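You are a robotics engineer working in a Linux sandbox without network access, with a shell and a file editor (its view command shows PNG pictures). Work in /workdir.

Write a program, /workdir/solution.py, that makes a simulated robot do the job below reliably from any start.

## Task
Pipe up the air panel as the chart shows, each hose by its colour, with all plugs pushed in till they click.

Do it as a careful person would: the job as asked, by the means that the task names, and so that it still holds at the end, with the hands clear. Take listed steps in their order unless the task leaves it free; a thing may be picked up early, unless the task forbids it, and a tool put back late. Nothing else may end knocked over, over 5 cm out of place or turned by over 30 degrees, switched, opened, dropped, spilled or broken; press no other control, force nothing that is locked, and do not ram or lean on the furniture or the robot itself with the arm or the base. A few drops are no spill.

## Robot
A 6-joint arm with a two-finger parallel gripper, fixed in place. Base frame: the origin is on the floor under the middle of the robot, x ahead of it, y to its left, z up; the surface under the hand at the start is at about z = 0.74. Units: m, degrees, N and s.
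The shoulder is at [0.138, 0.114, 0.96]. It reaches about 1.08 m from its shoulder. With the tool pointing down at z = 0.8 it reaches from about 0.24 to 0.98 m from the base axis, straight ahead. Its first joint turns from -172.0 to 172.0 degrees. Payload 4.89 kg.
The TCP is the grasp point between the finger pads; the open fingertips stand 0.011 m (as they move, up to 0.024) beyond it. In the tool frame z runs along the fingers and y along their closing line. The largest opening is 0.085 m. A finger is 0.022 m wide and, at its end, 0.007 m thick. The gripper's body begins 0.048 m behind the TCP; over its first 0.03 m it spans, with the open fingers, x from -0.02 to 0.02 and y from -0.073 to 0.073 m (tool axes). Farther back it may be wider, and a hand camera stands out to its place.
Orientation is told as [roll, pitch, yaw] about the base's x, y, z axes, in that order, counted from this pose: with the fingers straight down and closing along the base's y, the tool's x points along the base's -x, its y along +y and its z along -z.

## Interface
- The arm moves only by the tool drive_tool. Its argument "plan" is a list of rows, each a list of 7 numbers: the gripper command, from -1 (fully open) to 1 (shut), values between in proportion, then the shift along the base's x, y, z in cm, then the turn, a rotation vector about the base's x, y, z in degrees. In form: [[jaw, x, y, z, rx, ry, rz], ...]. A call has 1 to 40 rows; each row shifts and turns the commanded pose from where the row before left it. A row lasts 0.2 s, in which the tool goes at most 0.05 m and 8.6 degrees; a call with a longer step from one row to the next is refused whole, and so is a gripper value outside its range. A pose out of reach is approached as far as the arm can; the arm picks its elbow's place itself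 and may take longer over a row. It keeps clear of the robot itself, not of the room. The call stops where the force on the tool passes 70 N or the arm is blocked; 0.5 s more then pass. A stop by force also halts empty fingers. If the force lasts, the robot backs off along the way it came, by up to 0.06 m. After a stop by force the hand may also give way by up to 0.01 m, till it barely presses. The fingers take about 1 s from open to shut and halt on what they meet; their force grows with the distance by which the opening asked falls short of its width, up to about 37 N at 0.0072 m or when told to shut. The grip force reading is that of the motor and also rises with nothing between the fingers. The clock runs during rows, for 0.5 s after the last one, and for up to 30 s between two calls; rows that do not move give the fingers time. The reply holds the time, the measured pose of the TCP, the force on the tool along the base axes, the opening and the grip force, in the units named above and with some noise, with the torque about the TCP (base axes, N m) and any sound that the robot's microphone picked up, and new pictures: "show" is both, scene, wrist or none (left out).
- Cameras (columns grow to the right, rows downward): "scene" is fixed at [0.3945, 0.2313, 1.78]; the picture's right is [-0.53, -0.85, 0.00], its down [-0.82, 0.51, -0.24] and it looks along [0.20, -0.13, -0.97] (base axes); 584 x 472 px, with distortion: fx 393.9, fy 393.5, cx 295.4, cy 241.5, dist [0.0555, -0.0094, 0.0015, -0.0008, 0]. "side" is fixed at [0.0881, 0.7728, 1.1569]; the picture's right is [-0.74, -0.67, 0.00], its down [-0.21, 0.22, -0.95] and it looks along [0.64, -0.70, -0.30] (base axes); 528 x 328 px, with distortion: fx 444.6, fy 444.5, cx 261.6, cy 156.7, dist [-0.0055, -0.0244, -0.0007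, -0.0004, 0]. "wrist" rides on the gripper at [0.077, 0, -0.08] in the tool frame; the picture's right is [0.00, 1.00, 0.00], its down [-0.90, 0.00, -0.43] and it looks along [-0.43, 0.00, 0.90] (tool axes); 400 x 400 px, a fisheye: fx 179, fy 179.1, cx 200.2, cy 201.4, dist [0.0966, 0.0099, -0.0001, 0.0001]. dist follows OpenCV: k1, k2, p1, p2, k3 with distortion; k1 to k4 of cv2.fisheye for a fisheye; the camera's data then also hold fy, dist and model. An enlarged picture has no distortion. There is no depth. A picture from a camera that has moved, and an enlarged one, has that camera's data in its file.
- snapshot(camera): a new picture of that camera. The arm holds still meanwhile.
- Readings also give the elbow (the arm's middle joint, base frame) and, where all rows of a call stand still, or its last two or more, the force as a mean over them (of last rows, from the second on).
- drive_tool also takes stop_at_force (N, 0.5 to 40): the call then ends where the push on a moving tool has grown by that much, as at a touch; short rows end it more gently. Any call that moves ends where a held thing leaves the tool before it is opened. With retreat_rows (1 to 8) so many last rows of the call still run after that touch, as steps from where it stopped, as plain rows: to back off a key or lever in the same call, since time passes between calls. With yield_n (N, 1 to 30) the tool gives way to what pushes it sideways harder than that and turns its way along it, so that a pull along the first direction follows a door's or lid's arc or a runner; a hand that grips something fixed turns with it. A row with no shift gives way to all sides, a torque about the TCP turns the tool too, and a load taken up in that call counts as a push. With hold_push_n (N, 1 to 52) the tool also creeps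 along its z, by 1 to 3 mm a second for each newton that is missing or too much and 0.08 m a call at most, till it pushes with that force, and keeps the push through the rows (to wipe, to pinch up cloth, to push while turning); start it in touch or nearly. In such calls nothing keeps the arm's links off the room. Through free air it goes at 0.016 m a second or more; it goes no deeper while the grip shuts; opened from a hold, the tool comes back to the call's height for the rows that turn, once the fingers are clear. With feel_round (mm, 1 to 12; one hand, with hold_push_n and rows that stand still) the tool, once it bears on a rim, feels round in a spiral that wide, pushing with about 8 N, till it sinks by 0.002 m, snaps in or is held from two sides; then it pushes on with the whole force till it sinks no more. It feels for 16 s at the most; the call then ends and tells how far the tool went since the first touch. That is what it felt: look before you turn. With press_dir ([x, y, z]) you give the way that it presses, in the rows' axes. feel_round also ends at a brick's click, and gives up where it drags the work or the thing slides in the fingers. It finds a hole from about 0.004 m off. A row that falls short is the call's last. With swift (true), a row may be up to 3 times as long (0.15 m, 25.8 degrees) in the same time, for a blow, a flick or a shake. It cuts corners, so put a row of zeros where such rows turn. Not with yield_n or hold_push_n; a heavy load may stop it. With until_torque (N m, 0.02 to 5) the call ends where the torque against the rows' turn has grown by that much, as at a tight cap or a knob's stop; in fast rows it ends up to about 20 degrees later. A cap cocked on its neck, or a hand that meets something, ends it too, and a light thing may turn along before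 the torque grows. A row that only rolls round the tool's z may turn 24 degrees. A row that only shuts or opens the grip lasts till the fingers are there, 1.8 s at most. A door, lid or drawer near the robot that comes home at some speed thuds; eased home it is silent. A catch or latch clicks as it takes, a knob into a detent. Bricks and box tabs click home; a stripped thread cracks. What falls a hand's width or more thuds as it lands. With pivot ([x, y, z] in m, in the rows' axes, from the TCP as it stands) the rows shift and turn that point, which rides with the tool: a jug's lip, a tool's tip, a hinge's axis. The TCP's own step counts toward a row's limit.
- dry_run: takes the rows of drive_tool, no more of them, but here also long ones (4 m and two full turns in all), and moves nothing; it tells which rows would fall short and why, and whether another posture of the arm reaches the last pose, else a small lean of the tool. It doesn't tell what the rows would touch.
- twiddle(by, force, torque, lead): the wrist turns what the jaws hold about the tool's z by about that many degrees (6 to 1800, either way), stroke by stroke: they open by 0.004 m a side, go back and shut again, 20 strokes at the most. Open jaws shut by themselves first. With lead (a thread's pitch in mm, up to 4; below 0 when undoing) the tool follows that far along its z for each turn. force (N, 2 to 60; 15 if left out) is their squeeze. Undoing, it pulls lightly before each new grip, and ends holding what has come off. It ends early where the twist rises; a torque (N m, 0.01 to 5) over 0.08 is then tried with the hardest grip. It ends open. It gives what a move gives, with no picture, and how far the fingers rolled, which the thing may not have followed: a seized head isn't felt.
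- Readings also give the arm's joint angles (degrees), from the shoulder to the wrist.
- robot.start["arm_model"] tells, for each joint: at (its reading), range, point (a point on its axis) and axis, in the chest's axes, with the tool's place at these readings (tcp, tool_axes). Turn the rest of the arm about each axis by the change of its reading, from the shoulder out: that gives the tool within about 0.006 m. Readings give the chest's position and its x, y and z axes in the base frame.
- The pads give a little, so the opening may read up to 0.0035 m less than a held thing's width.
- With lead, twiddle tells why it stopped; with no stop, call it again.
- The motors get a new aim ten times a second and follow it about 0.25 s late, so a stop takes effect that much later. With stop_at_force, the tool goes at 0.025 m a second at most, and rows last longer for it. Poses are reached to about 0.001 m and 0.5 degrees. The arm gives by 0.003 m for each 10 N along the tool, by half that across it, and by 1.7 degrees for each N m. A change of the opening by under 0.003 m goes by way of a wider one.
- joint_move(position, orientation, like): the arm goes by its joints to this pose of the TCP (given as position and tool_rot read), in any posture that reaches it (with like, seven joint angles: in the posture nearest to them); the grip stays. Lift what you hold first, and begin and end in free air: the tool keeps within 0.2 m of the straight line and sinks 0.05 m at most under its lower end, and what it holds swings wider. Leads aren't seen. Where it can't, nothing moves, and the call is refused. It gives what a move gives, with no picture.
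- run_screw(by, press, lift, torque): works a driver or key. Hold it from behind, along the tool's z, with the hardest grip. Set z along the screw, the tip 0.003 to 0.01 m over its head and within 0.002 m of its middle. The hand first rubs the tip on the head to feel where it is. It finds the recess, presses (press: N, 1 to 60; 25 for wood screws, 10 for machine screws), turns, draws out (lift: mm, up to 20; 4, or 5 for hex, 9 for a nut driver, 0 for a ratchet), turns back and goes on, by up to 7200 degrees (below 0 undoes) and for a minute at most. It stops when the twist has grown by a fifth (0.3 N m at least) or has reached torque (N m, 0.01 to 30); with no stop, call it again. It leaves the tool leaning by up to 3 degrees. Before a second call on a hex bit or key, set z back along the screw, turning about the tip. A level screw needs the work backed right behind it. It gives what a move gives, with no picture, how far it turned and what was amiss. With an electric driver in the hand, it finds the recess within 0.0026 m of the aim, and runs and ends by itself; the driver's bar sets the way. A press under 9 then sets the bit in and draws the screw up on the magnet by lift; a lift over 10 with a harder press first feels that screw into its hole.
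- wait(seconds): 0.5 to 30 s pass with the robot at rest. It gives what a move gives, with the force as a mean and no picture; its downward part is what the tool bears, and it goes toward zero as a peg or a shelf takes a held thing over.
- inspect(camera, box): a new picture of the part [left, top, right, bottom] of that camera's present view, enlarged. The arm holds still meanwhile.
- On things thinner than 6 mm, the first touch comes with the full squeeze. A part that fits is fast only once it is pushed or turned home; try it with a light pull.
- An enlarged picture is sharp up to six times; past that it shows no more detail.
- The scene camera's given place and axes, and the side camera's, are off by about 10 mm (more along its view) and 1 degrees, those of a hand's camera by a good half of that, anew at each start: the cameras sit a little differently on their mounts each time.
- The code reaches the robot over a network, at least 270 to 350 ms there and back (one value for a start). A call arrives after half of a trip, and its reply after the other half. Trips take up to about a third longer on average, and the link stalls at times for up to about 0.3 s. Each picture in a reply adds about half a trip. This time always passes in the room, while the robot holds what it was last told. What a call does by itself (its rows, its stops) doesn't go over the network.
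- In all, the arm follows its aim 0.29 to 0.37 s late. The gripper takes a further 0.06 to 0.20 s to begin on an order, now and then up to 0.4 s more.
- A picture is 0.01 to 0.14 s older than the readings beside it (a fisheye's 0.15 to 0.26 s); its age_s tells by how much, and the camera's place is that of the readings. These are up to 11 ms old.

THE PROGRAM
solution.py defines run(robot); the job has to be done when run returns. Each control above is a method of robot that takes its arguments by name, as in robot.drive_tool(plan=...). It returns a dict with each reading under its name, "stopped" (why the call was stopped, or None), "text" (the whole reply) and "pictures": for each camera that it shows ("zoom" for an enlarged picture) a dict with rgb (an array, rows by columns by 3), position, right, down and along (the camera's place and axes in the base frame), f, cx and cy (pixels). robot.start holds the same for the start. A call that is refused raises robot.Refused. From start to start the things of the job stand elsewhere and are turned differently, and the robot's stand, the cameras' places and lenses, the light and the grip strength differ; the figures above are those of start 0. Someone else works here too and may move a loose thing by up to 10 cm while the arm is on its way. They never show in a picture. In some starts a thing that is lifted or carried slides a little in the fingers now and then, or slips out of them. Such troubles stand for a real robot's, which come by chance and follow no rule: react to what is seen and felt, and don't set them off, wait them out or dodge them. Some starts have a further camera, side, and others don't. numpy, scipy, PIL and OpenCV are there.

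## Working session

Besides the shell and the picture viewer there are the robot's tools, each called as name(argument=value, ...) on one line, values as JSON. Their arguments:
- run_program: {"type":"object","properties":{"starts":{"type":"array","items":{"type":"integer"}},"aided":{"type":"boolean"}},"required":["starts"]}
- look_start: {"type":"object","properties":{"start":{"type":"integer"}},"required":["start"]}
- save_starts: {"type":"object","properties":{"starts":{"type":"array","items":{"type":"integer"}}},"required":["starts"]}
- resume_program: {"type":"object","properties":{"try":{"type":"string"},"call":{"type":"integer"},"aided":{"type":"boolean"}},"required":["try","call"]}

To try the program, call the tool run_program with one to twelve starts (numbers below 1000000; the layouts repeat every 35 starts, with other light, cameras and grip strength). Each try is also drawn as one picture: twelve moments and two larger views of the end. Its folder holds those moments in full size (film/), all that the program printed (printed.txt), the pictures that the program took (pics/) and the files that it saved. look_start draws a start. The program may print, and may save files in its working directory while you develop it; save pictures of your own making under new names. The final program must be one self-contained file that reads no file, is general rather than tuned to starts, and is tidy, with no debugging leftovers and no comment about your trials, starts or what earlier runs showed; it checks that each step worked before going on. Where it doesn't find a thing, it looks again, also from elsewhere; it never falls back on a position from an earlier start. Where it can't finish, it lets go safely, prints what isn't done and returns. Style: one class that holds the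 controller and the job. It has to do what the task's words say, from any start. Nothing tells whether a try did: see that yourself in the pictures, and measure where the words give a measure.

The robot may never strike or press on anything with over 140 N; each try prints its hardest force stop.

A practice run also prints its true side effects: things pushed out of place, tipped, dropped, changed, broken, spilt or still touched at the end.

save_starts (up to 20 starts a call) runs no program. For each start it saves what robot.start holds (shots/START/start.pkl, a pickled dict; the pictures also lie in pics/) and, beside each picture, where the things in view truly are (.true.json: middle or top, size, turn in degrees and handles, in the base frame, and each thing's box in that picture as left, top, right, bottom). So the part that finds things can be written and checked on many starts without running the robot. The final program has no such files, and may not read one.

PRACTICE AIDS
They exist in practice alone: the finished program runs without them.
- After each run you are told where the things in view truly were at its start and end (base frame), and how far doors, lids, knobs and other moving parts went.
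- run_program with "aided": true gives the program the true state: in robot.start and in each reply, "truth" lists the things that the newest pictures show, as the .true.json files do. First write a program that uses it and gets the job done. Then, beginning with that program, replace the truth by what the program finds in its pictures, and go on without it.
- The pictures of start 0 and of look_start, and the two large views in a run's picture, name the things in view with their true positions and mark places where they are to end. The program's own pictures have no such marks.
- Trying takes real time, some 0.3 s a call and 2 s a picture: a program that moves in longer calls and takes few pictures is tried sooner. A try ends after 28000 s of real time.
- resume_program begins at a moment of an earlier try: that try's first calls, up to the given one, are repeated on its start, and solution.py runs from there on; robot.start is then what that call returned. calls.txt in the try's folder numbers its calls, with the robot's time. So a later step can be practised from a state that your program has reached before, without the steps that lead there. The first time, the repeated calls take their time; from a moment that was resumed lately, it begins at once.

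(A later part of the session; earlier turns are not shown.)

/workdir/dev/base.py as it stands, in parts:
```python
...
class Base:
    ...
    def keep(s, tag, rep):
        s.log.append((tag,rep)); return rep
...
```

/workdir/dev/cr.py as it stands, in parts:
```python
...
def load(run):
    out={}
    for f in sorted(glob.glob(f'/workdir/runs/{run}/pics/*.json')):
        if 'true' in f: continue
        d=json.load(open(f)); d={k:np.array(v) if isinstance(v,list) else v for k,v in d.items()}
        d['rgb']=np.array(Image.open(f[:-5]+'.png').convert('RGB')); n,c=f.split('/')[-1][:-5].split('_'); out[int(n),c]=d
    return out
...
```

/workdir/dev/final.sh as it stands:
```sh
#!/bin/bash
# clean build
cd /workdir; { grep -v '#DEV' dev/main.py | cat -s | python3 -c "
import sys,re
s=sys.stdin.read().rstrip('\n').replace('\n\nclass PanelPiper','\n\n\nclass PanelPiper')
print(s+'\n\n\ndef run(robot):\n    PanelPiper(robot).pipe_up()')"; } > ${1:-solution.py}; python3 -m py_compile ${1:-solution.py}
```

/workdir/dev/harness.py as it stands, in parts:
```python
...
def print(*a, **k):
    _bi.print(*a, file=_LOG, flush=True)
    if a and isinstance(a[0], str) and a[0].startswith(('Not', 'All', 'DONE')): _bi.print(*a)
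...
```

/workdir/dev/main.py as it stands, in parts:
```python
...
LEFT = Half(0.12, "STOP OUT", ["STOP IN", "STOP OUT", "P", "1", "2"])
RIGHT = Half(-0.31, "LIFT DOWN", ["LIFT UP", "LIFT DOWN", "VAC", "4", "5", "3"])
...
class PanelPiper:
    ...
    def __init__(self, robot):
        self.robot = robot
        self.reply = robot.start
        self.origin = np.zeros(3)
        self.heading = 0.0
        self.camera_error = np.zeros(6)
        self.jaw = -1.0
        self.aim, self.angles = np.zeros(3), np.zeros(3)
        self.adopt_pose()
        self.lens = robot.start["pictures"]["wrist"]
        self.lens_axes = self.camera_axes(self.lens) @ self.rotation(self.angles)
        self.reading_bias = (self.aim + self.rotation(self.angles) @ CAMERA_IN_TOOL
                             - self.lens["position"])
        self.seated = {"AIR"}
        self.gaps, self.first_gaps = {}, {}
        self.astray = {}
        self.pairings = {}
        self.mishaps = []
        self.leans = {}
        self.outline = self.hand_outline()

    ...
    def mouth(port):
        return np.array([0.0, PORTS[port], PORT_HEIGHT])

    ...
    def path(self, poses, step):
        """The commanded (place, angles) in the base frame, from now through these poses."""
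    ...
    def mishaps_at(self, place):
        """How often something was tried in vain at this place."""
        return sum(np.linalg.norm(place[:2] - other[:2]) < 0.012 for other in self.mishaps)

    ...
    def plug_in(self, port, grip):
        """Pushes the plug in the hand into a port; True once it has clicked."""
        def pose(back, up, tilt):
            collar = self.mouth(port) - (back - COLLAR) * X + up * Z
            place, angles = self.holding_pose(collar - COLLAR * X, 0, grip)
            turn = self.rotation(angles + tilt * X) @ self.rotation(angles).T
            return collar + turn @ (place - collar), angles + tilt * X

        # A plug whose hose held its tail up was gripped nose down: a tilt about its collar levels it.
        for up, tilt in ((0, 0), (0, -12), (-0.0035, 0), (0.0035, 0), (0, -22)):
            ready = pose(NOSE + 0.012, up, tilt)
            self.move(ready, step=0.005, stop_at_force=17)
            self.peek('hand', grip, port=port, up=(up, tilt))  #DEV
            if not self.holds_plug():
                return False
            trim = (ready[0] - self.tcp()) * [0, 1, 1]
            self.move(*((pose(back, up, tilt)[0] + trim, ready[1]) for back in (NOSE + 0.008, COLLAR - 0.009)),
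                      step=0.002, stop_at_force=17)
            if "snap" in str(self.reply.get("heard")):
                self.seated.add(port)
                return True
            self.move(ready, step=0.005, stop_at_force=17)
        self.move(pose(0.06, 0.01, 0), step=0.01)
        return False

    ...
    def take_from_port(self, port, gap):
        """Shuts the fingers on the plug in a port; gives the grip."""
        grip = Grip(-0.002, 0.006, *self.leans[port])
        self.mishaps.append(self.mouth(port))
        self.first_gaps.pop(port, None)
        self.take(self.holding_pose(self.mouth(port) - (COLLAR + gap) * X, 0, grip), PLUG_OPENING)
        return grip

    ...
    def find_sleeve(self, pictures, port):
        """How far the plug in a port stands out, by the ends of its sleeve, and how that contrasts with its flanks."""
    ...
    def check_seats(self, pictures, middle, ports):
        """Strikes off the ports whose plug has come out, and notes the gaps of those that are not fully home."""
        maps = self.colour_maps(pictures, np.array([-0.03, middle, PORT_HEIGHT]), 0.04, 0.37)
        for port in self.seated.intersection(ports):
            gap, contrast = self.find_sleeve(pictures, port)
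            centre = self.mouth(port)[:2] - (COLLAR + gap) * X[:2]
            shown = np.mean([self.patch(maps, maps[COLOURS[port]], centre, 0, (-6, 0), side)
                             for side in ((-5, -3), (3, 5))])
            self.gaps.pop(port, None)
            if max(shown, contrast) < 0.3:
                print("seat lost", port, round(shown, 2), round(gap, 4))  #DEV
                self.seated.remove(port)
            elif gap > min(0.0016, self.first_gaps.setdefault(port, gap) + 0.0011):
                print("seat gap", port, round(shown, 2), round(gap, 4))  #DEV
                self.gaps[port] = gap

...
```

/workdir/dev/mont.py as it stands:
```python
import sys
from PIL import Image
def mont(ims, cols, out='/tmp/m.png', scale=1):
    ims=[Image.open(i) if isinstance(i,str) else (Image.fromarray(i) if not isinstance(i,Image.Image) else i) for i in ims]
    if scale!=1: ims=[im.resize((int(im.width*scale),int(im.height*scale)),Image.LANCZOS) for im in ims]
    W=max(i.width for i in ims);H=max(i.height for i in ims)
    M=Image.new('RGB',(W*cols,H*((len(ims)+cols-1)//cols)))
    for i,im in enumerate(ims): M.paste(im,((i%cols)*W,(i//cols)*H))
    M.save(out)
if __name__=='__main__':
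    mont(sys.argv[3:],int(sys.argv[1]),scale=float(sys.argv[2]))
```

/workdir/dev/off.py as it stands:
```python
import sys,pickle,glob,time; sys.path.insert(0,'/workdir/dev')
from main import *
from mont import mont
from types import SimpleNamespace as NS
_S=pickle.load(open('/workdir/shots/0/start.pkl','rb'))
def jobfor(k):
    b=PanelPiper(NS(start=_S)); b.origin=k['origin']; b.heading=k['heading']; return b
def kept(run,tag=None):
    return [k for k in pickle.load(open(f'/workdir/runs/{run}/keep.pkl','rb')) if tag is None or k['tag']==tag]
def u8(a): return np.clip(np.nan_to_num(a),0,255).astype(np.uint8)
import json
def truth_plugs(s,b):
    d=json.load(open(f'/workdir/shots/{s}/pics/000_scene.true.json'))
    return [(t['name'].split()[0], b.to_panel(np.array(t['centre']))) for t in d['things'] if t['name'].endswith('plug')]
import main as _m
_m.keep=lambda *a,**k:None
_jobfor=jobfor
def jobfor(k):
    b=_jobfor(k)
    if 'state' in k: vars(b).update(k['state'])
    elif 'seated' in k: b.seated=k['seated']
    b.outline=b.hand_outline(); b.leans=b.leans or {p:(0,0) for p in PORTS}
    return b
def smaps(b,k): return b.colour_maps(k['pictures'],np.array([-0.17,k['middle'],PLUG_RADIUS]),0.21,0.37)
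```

View /tmp/a.png

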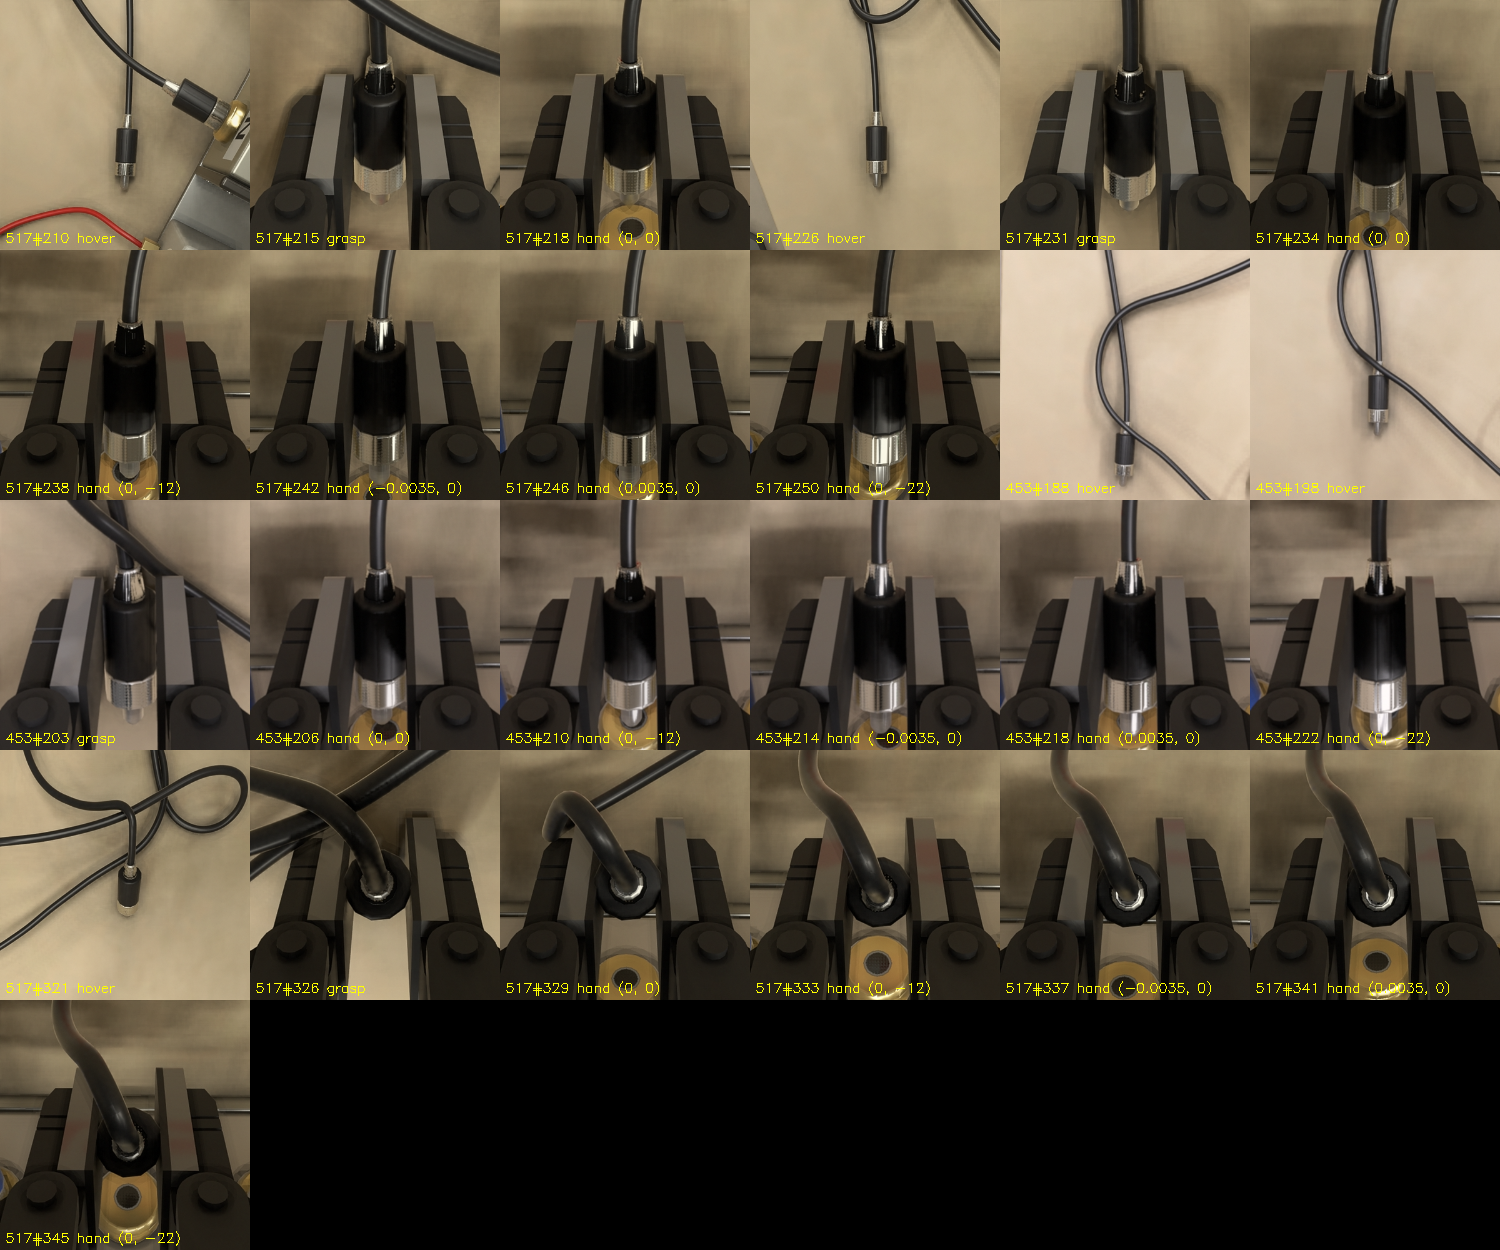

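```bash
cd /workdir/dev; cat > t70.py <<'E'
from off import *
for run in sys.argv[1:]:
    G={}
    for k in kept(run,'survey'):
        b=jobfor(k); half=LEFT if k['middle']>-0.1 else RIGHT
        for p in half.ports:
            if p in b.seated: G.setdefault(p,[]).append(round(1000*float(b.find_sleeve(k['pictures'],p)[0]),2))
    print(run)
    for p,v in G.items(): print('  ',p,v)
E
python3 t70.py 040_start517 040_start452 040_start454
cat > t71.py <<'E'
import glob,re,collections
C=collections.Counter(); L=[]
for f in sorted(glob.glob('/workdir/runs/0[234]*/log.txt')):
    run=f.split('/')[-2]
    if int(run[:3])<28: continue
    txt=open(f).read()
    for seg in txt.split('\n-->')[1:]:
        if 'grip Grip' not in seg: continue
        seg=seg.split('grip Grip')[1]
        lines=[l for l in seg.split('\n') if l.startswith('   #') or l.startswith('put')]
        att=[]
        for i,l in enumerate(lines):
            if 'inspect' in l and i+1<len(lines) and 'inspect' not in lines[i+1] and 'inspect' not in lines[i-1]: att.append(lines[i+1])
            if 'inspect' in l and i+1<len(lines) and 'inspect' in lines[i+1]: break
        att=att[1:]
        ok=bool(att) and 'snap' in att[-1]
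        C[len(att),ok]+=1
        if len(att)>1 or (att and not ok): L.append((run,re.search(r'#(\d+)',att[0]).group(1),len(att),ok,[ (re.search(r'row (\d+)',a) or [0,'-'])[1] for a in att], re.search(r'depth=(?:np.float64\()?([\d.]{5})',seg).group(1)))
print(C)
for l in L: print(l)
E
python3 t71.py
```

```text
040_start517
   STOP IN [0.5, 0.25, 0.0, 0.0, 0.0, 0.25, 0.0, 0.0, 0.25, 1.0, 0.75, 1.0, 0.75, 1.0, 0.75, 1.25, 1.25]
   STOP OUT [0.75, 0.75, 0.75, 0.5, 0.75, 0.25, 0.5, 0.75, 1.0, 0.5, 0.75, 0.5, 0.25, 0.25, 0.5, 0.75]
   P [0.0, -0.25, -0.25, 0.0, 0.0, -0.25, 0.25, 0.0, 0.25, 0.25, -0.25, 0.0, -0.25, 0.25, 0.5]
   LIFT UP [0.5, 0.5, 0.5, 0.5, 0.25, 0.75, 0.75, 0.5, 0.5, 0.75]
   LIFT DOWN [0.25, 0.25, 0.25, 0.5, 0.5, 0.25, 0.5, 0.75]
   VAC [0.75, 0.5, 0.75, 0.75, 0.5, 0.75, 1.0]
   4 [0.75, 0.75, 0.5, 0.75, 1.0, 1.0]
   5 [0.75, 0.75, 1.0, 1.25]
   3 [0.75, 1.0, 1.25]
   1 [0.25, 0.0, 0.25, 0.0, 0.0, 0.0, 0.25, 0.25, -0.25, -0.25, -0.25, 0.0, 0.25]
   2 [0.25]
040_start452
   STOP IN [0.75, 0.5, 1.0, 0.75, 1.0, 0.75, 2.5, 0.75, 0.5]
   STOP OUT [0.5, 0.75, 0.5, 0.75, 0.75, 0.5, 0.75, 1.0]
   P [0.75, 0.5, 0.5, 0.5, 0.75, 0.75]
   LIFT UP [0.0, 0.25, 0.25, 0.5, -0.25, -0.25, 1.0, 0.75]
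   LIFT DOWN [0.0, 0.0, 0.25, 0.0, -0.25, 0.0, 0.0]
   VAC [-0.25, 0.0, -0.25, -0.5, 0.0, -0.5]
   4 [0.25, -0.25, -0.25, 0.0, -0.25]
   5 [-0.25, 0.25, 0.0]
   3 [0.0, -0.25]
   1 [0.5, 0.75, 1.0, 1.25]
   2 [1.0]
040_start454
   STOP IN [-0.25, -0.25, -0.25, 0.0, 0.25, -0.25]
   STOP OUT [-0.25, -0.5, 0.0, 0.0, -0.5]
   P [-0.5, 0.0, 0.25, -0.25]
   LIFT UP [0.75, 0.25, 0.5, 0.75, 0.75, 0.5, 0.5]
   LIFT DOWN [-0.5, -0.5, 0.0, -0.25, -0.25, -0.25]
   5 [0.0, 0.5, 0.25, 0.0, 0.25]
   VAC [0.25, 0.0, -0.25, 0.0]
   4 [-0.25, -0.25, 0.25]
   3 [-0.25, 0.25]
   1 [0.0, -0.25]
   2 [0.25]
Counter({(1, True): 662, (0, False): 30, (5, False): 19, (2, True): 18, (5, True): 2, (4, True): 2, (3, True): 1})
('029_start117', '31', 2, True, ['14', '18'], '0.003')
('029_start117', '51', 2, True, ['14', '17'], '0.002')
('029_start117', '71', 2, True, ['14', '18'], '0.003')
('029_start117', '94', 2, True, ['14', '17'], '0.003')
('029_start117', '114', 5, False, ['13', '13', '13', '14', '16'], '0.002')
('029_start117', '149', 5, False, ['14', '13', '13', '-', '-'], '0.002')
('029_start117', '184', 5, False, ['14', '14', '14', '14', '15'], '0.002')
('029_start117', '219', 5, False, ['12', '13', '16', '19', '-'], '0.002')
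('029_start117', '250', 2, True, ['13', '15'], '0.002')
('029_start117', '326', 2, True, ['13', '17'], '0.003')
('029_start117', '346', 2, True, ['14', '17'], '0.002')
('029_start117', '366', 3, True, ['13', '12', '18'], '0.004')
('029_start117', '393', 5, False, ['13', '12', '13', '13', '16'], '0.003')
('029_start117', '428', 2, True, ['13', '18'], '0.003')
('029_start117', '448', 5, False, ['14', '12', '17', '-', '-'], '0.002')
('029_start117', '483', 2, True, ['13', '16'], '0.002')
('029_start125', '75', 2, True, ['12', '16'], '0.004')
('029_start125', '98', 2, True, ['15', '16'], '0.002')
('029_start125', '118', 5, False, ['14', '15', '-', '-', '-'], '0.002')
('029_start125', '165', 5, False, ['12', '12', '17', '-', '17'], '0.002')
('029_start125', '200', 5, False, ['13', '13', '16', '-', '-'], '0.002')
('029_start125', '235', 5, True, ['13', '13', '12', '15', '16'], '0.002')
('029_start125', '267', 2, True, ['13', '17'], '0.004')
('029_start125', '287', 2, True, ['15', '18'], '0.003')
('029_start125', '317', 5, False, ['13', '14', '14', '-', '18'], '0.002')
('029_start125', '352', 2, True, ['15', '18'], '0.002')
('029_start125', '430', 2, True, ['13', '17'], '0.003')
('029_start125', '464', 5, False, ['12', '13', '19', '-', '-'], '0.002')
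('029_start125', '519', 2, True, ['13', '17'], '0.002')
('030_start149', '208', 5, False, ['12', '13', '12', '16', '16'], '0.006')
('034_start27', '335', 5, False, ['14', '-', '-', '-', '-'], '0.002')
('034_start27', '380', 5, False, ['13', '18', '17', '18', '-'], '0.002')
('034_start310', '159', 2, True, ['13', '17'], '0.006')
('034_start310', '525', 5, True, ['15', '15', '15', '14', '18'], '0.006')
('034_start62', '173', 5, False, ['18', '18', '14', '18', '18'], '0.002')
('034_start62', '291', 5, False, ['14', '12', '17', '16', '13'], '0.002')
('034_start62', '336', 2, True, ['14', '17'], '0.006')
('039_start438', '83', 4, True, ['13', '15', '12', '17'], '0.002')
('039_start446', '291', 4, True, ['13', '15', '13', '16'], '0.006')
('040_start453', '207', 5, False, ['10', '12', '11', '16', '17'], '0.002')
('040_start517', '235', 5, False, ['11', '11', '12', '14', '17'], '0.006')
('040_start517', '330', 5, False, ['19', '17', '-', '18', '16'], '0.006')
```

```bash
cd /workdir/dev; nproc; cat > t72.py <<'E'
# gap series for all dev runs
from off import *
from multiprocessing import Pool
def one(run):
    G={}
    for k in kept(run,'survey'):
        b=jobfor(k); half=LEFT if k['middle']>-0.1 else RIGHT
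        for p in half.ports:
            if p in b.seated: G.setdefault((p,b.mishaps_at(b.mouth(p))),[]).append(round(1000*float(b.find_sleeve(k['pictures'],p)[0]),2))
    return run,G
if __name__=='__main__':
    runs=sorted(r.split('/')[-2] for p in sys.argv[1:] for r in glob.glob(f'/workdir/runs/{p}_*/keep.pkl'))
    with Pool(2) as p: R=p.map(one,runs,1)
    pickle.dump(R,open('/tmp/gaps.pkl','wb')); print(len(R))
E
time python3 t72.py 025 026 027 028 030 038 039 040
python3 - <<'E'
import pickle,numpy as np
R=pickle.load(open('/tmp/gaps.pkl','rb'))
for run,G in R:
    for (p,m),v in G.items():
        old=any(g>min(1.6,v[0]+1.1) for g in v)
        new=any(g>min(1.6,np.median(v[:max(1,min(i,5))])+0.9) for i,g in enumerate(v))
        if old or new: print(run,p,m,old,new,v)
E
```

```text
2
74
025_start127 5 0 True True [0.25, 1.75]
027_start137 1 0 True True [-0.5, 0.0, 1.25, 1.25]
027_start138 1 0 True True [0.25, 1.5, 1.5]
027_start139 STOP IN 0 True True [-1.5, -0.25, -0.25, -0.25, 0.0, -0.25]
028_start154 5 0 True True [0.25, 0.5, 0.25, 1.5]
030_start142 1 0 True True [-0.75, 0.75]
030_start144 STOP IN 0 True True [-0.5, 0.0, -0.25, -0.25, 0.0, -0.25, 0.0, 1.5]
030_start144 1 0 True True [-0.5, 0.0, 1.25]
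039_start446 STOP IN 0 True True [0.0, 0.5, 0.5, 0.0, 1.75, 1.5, 1.75, 2.25, 2.75, 2.75, 2.5, 2.0, 2.5]
039_start447 VAC 0 True True [0.0, 0.0, 0.25, 0.25, -0.25, 0.25, 0.25, 0.0, 0.25, 0.0, 0.25, 0.25, 0.0, -0.25, -0.25, 0.5, 0.0, 0.25, 0.0, 0.0, 0.25, 0.25, 0.25, 0.5, 0.25, -0.25, -0.25, 0.25, 0.25, 0.75, 1.0, 0.75, 1.0, 1.5, 1.75]
039_start447 LIFT DOWN 0 True True [0.0, 0.25, 0.25, 0.5, 0.75, 0.75, 0.75, 1.0, 0.5, 0.75, 1.0, 1.0, 0.75, 0.75, 0.75, 1.0, 1.25]
039_start447 3 0 True True [-0.25, -0.25, 3.0]
040_start452 STOP IN 0 True True [0.75, 0.5, 1.0, 0.75, 1.0, 0.75, 2.5]
040_start517 STOP IN 0 False True [0.5, 0.25, 0.0, 0.0, 0.0, 0.25, 0.0, 0.0, 0.25, 1.0, 0.75, 1.0, 0.75, 1.0, 0.75, 1.25, 1.25]
040_start552 4 0 True True [-0.25, 0.0, 1.5]
real	0m20.756s
user	0m28.313s
sys	0m1.822s
```

```bash
cd /workdir/dev; python3 - <<'E'
import glob,re
# chosen steps whose plug lies inside a closed short bow
n=0
for f in sorted(glob.glob('/workdir/runs/0[234]*/log.txt')):
    run=f.split('/')[-2]
    if int(run[:3])<20 or run[:3] in ('022','024','029','034','035'): continue
    n+=1
    txt=open(f).read(); seated=set(); out=[]
    for seg in txt.split('\n-->')[1:]:
        m=re.match(r" Plug\(colour='(\w+)', centre=array\(\[\s*([-\d.e]+)\s*,\s*([-\d.e]+).*\) ([A-Za-z0-9 ]+)\n",seg)
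        if not m: continue
        c,x,y,port=m.group(1),float(m.group(2)),float(m.group(3)),m.group(4)
        if x>-0.125 and (('P' in seated and -0.005<y<0.087) or ({'4','VAC'}<=seated and -0.295<y<-0.163)): out.append((c,round(x,3),round(y,3),port,'tug' if '\ntug' in seg else 'grip' if 'grip Grip' in seg else '-'))
        if 'snap' in seg: seated.add(port)
    if out: print(run,out)
print(n)
E
```

```text
021_start62 [('blue', -0.114, -0.228, '3', 'tug'), ('blue', -0.114, -0.229, '3', 'tug')]
021_start67 [('blue', -0.118, -0.233, '5', 'tug')]
023_start110 [('blue', -0.066, -0.223, '5', 'grip')]
023_start114 [('blue', -0.088, -0.186, '5', '-'), ('blue', -0.091, -0.183, '5', 'tug'), ('blue', -0.085, -0.186, '5', '-'), ('blue', -0.085, -0.186, '5', 'tug'), ('blue', -0.089, -0.184, '5', 'grip'), ('blue', -0.071, -0.217, '5', 'grip')]
025_start118 [('black', -0.065, 0.081, '2', 'grip')]
025_start128 [('blue', -0.11, -0.21, '3', 'tug'), ('blue', -0.112, -0.21, '3', 'grip')]
026_start58 [('blue', -0.066, -0.221, '5', 'grip')]
027_start132 [('blue', -0.115, -0.228, '3', 'tug')]
027_start137 [('blue', -0.118, -0.236, '5', 'tug')]
028_start137 [('blue', -0.118, -0.234, '5', 'tug')]
033_start307 [('blue', -0.093, -0.226, '3', 'tug'), ('blue', -0.116, -0.188, '3', 'grip')]
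039_start443 [('blue', -0.098, -0.273, '5', 'tug')]
039_start447 [('white', -0.007, -0.205, '4', 'tug'), ('white', -0.011, -0.204, '4', 'tug'), ('white', -0.041, -0.25, '4', 'tug'), ('white', -0.043, -0.248, '4', 'tug'), ('white', -0.091, -0.181, '4', 'tug'), ('white', -0.092, -0.187, '4', 'tug'), ('white', -0.07, -0.199, '4', 'tug'), ('white', -0.071, -0.2, '4', 'tug'), ('white', -0.063, -0.202, '4', 'tug'), ('white', -0.067, -0.202, '4', 'tug'), ('white', -0.005, -0.194, '4', 'tug'), ('white', -0.065, -0.187, '4', 'tug'), ('white', -0.07, -0.171, '4', 'tug')]
040_start452 [('blue', -0.118, -0.233, '5', 'tug')]
040_start482 [('blue', -0.113, -0.224, '3', 'tug')]
040_start517 [('blue', -0.114, -0.223, '3', 'tug'), ('blue', -0.123, -0.174, '3', 'grip'), ('black', -0.02, 0.04, '2', 'tug'), ('black', -0.025, 0.055, '2', 'tug')]
040_start552 [('blue', -0.114, -0.227, '3', 'tug'), ('blue', -0.116, -0.227, '3', 'grip')]
040_start587 [('blue', -0.113, -0.225, '3', 'tug')]
113
```

```bash
cd /workdir/dev; python3 - <<'E'
s=open('main.py').read()
def sub(a,b):
    global s
    assert s.count(a)==1,a
    s=s.replace(a,b)
sub("self.gaps, self.first_gaps = {}, {}","self.gaps, self.gap_readings = {}, {}")
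sub("self.first_gaps.pop(port, None)","self.gap_readings.pop(port, None)")
sub("""            self.gaps.pop(port, None)
            if max(shown""","""            self.gaps.pop(port, None)
            readings = self.gap_readings.setdefault(port, [])
            when_home = np.median(readings[:5]) if readings else gap
            readings.append(gap)
            if max(shown""")
sub("min(0.0016, self.first_gaps.setdefault(port, gap) + 0.0011)","min(0.0016, when_home + 0.0009)")
sub("""                self.seated.add(port)
                return True""","""                self.seated.add(port)
                self.gap_readings.pop(port, None)
                return True""")
open('main.py','w').write(s)
E
grep -n "first_gaps\|gap_readings" main.py; cp main.py main_v14.py; ./final.sh; cp ../solution.py solution_final_v14.py; grep -c DEV ../solution.py; python3 - <<'E'
import sys; sys.path.insert(0,'/workdir/dev')
from off import *
R={}
for k in kept('040_start517','survey'):
    b=jobfor(k); b.gap_readings=R; half=LEFT if k['middle']>-0.1 else RIGHT
    b.check_seats(k['pictures'],k['middle'],half.ports)
E
```

```text
90:        self.gaps, self.gap_readings = {}, {}
841:                self.gap_readings.pop(port, None)
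919:        self.gap_readings.pop(port, None)
996:            readings = self.gap_readings.setdefault(port, [])
0
seat gap STOP IN 1.0 0.001
seat gap STOP IN 1.0 0.001
seat gap STOP IN 1.0 0.001
seat gap STOP IN 1.0 0.0013
seat gap STOP IN 1.0 0.0013
```

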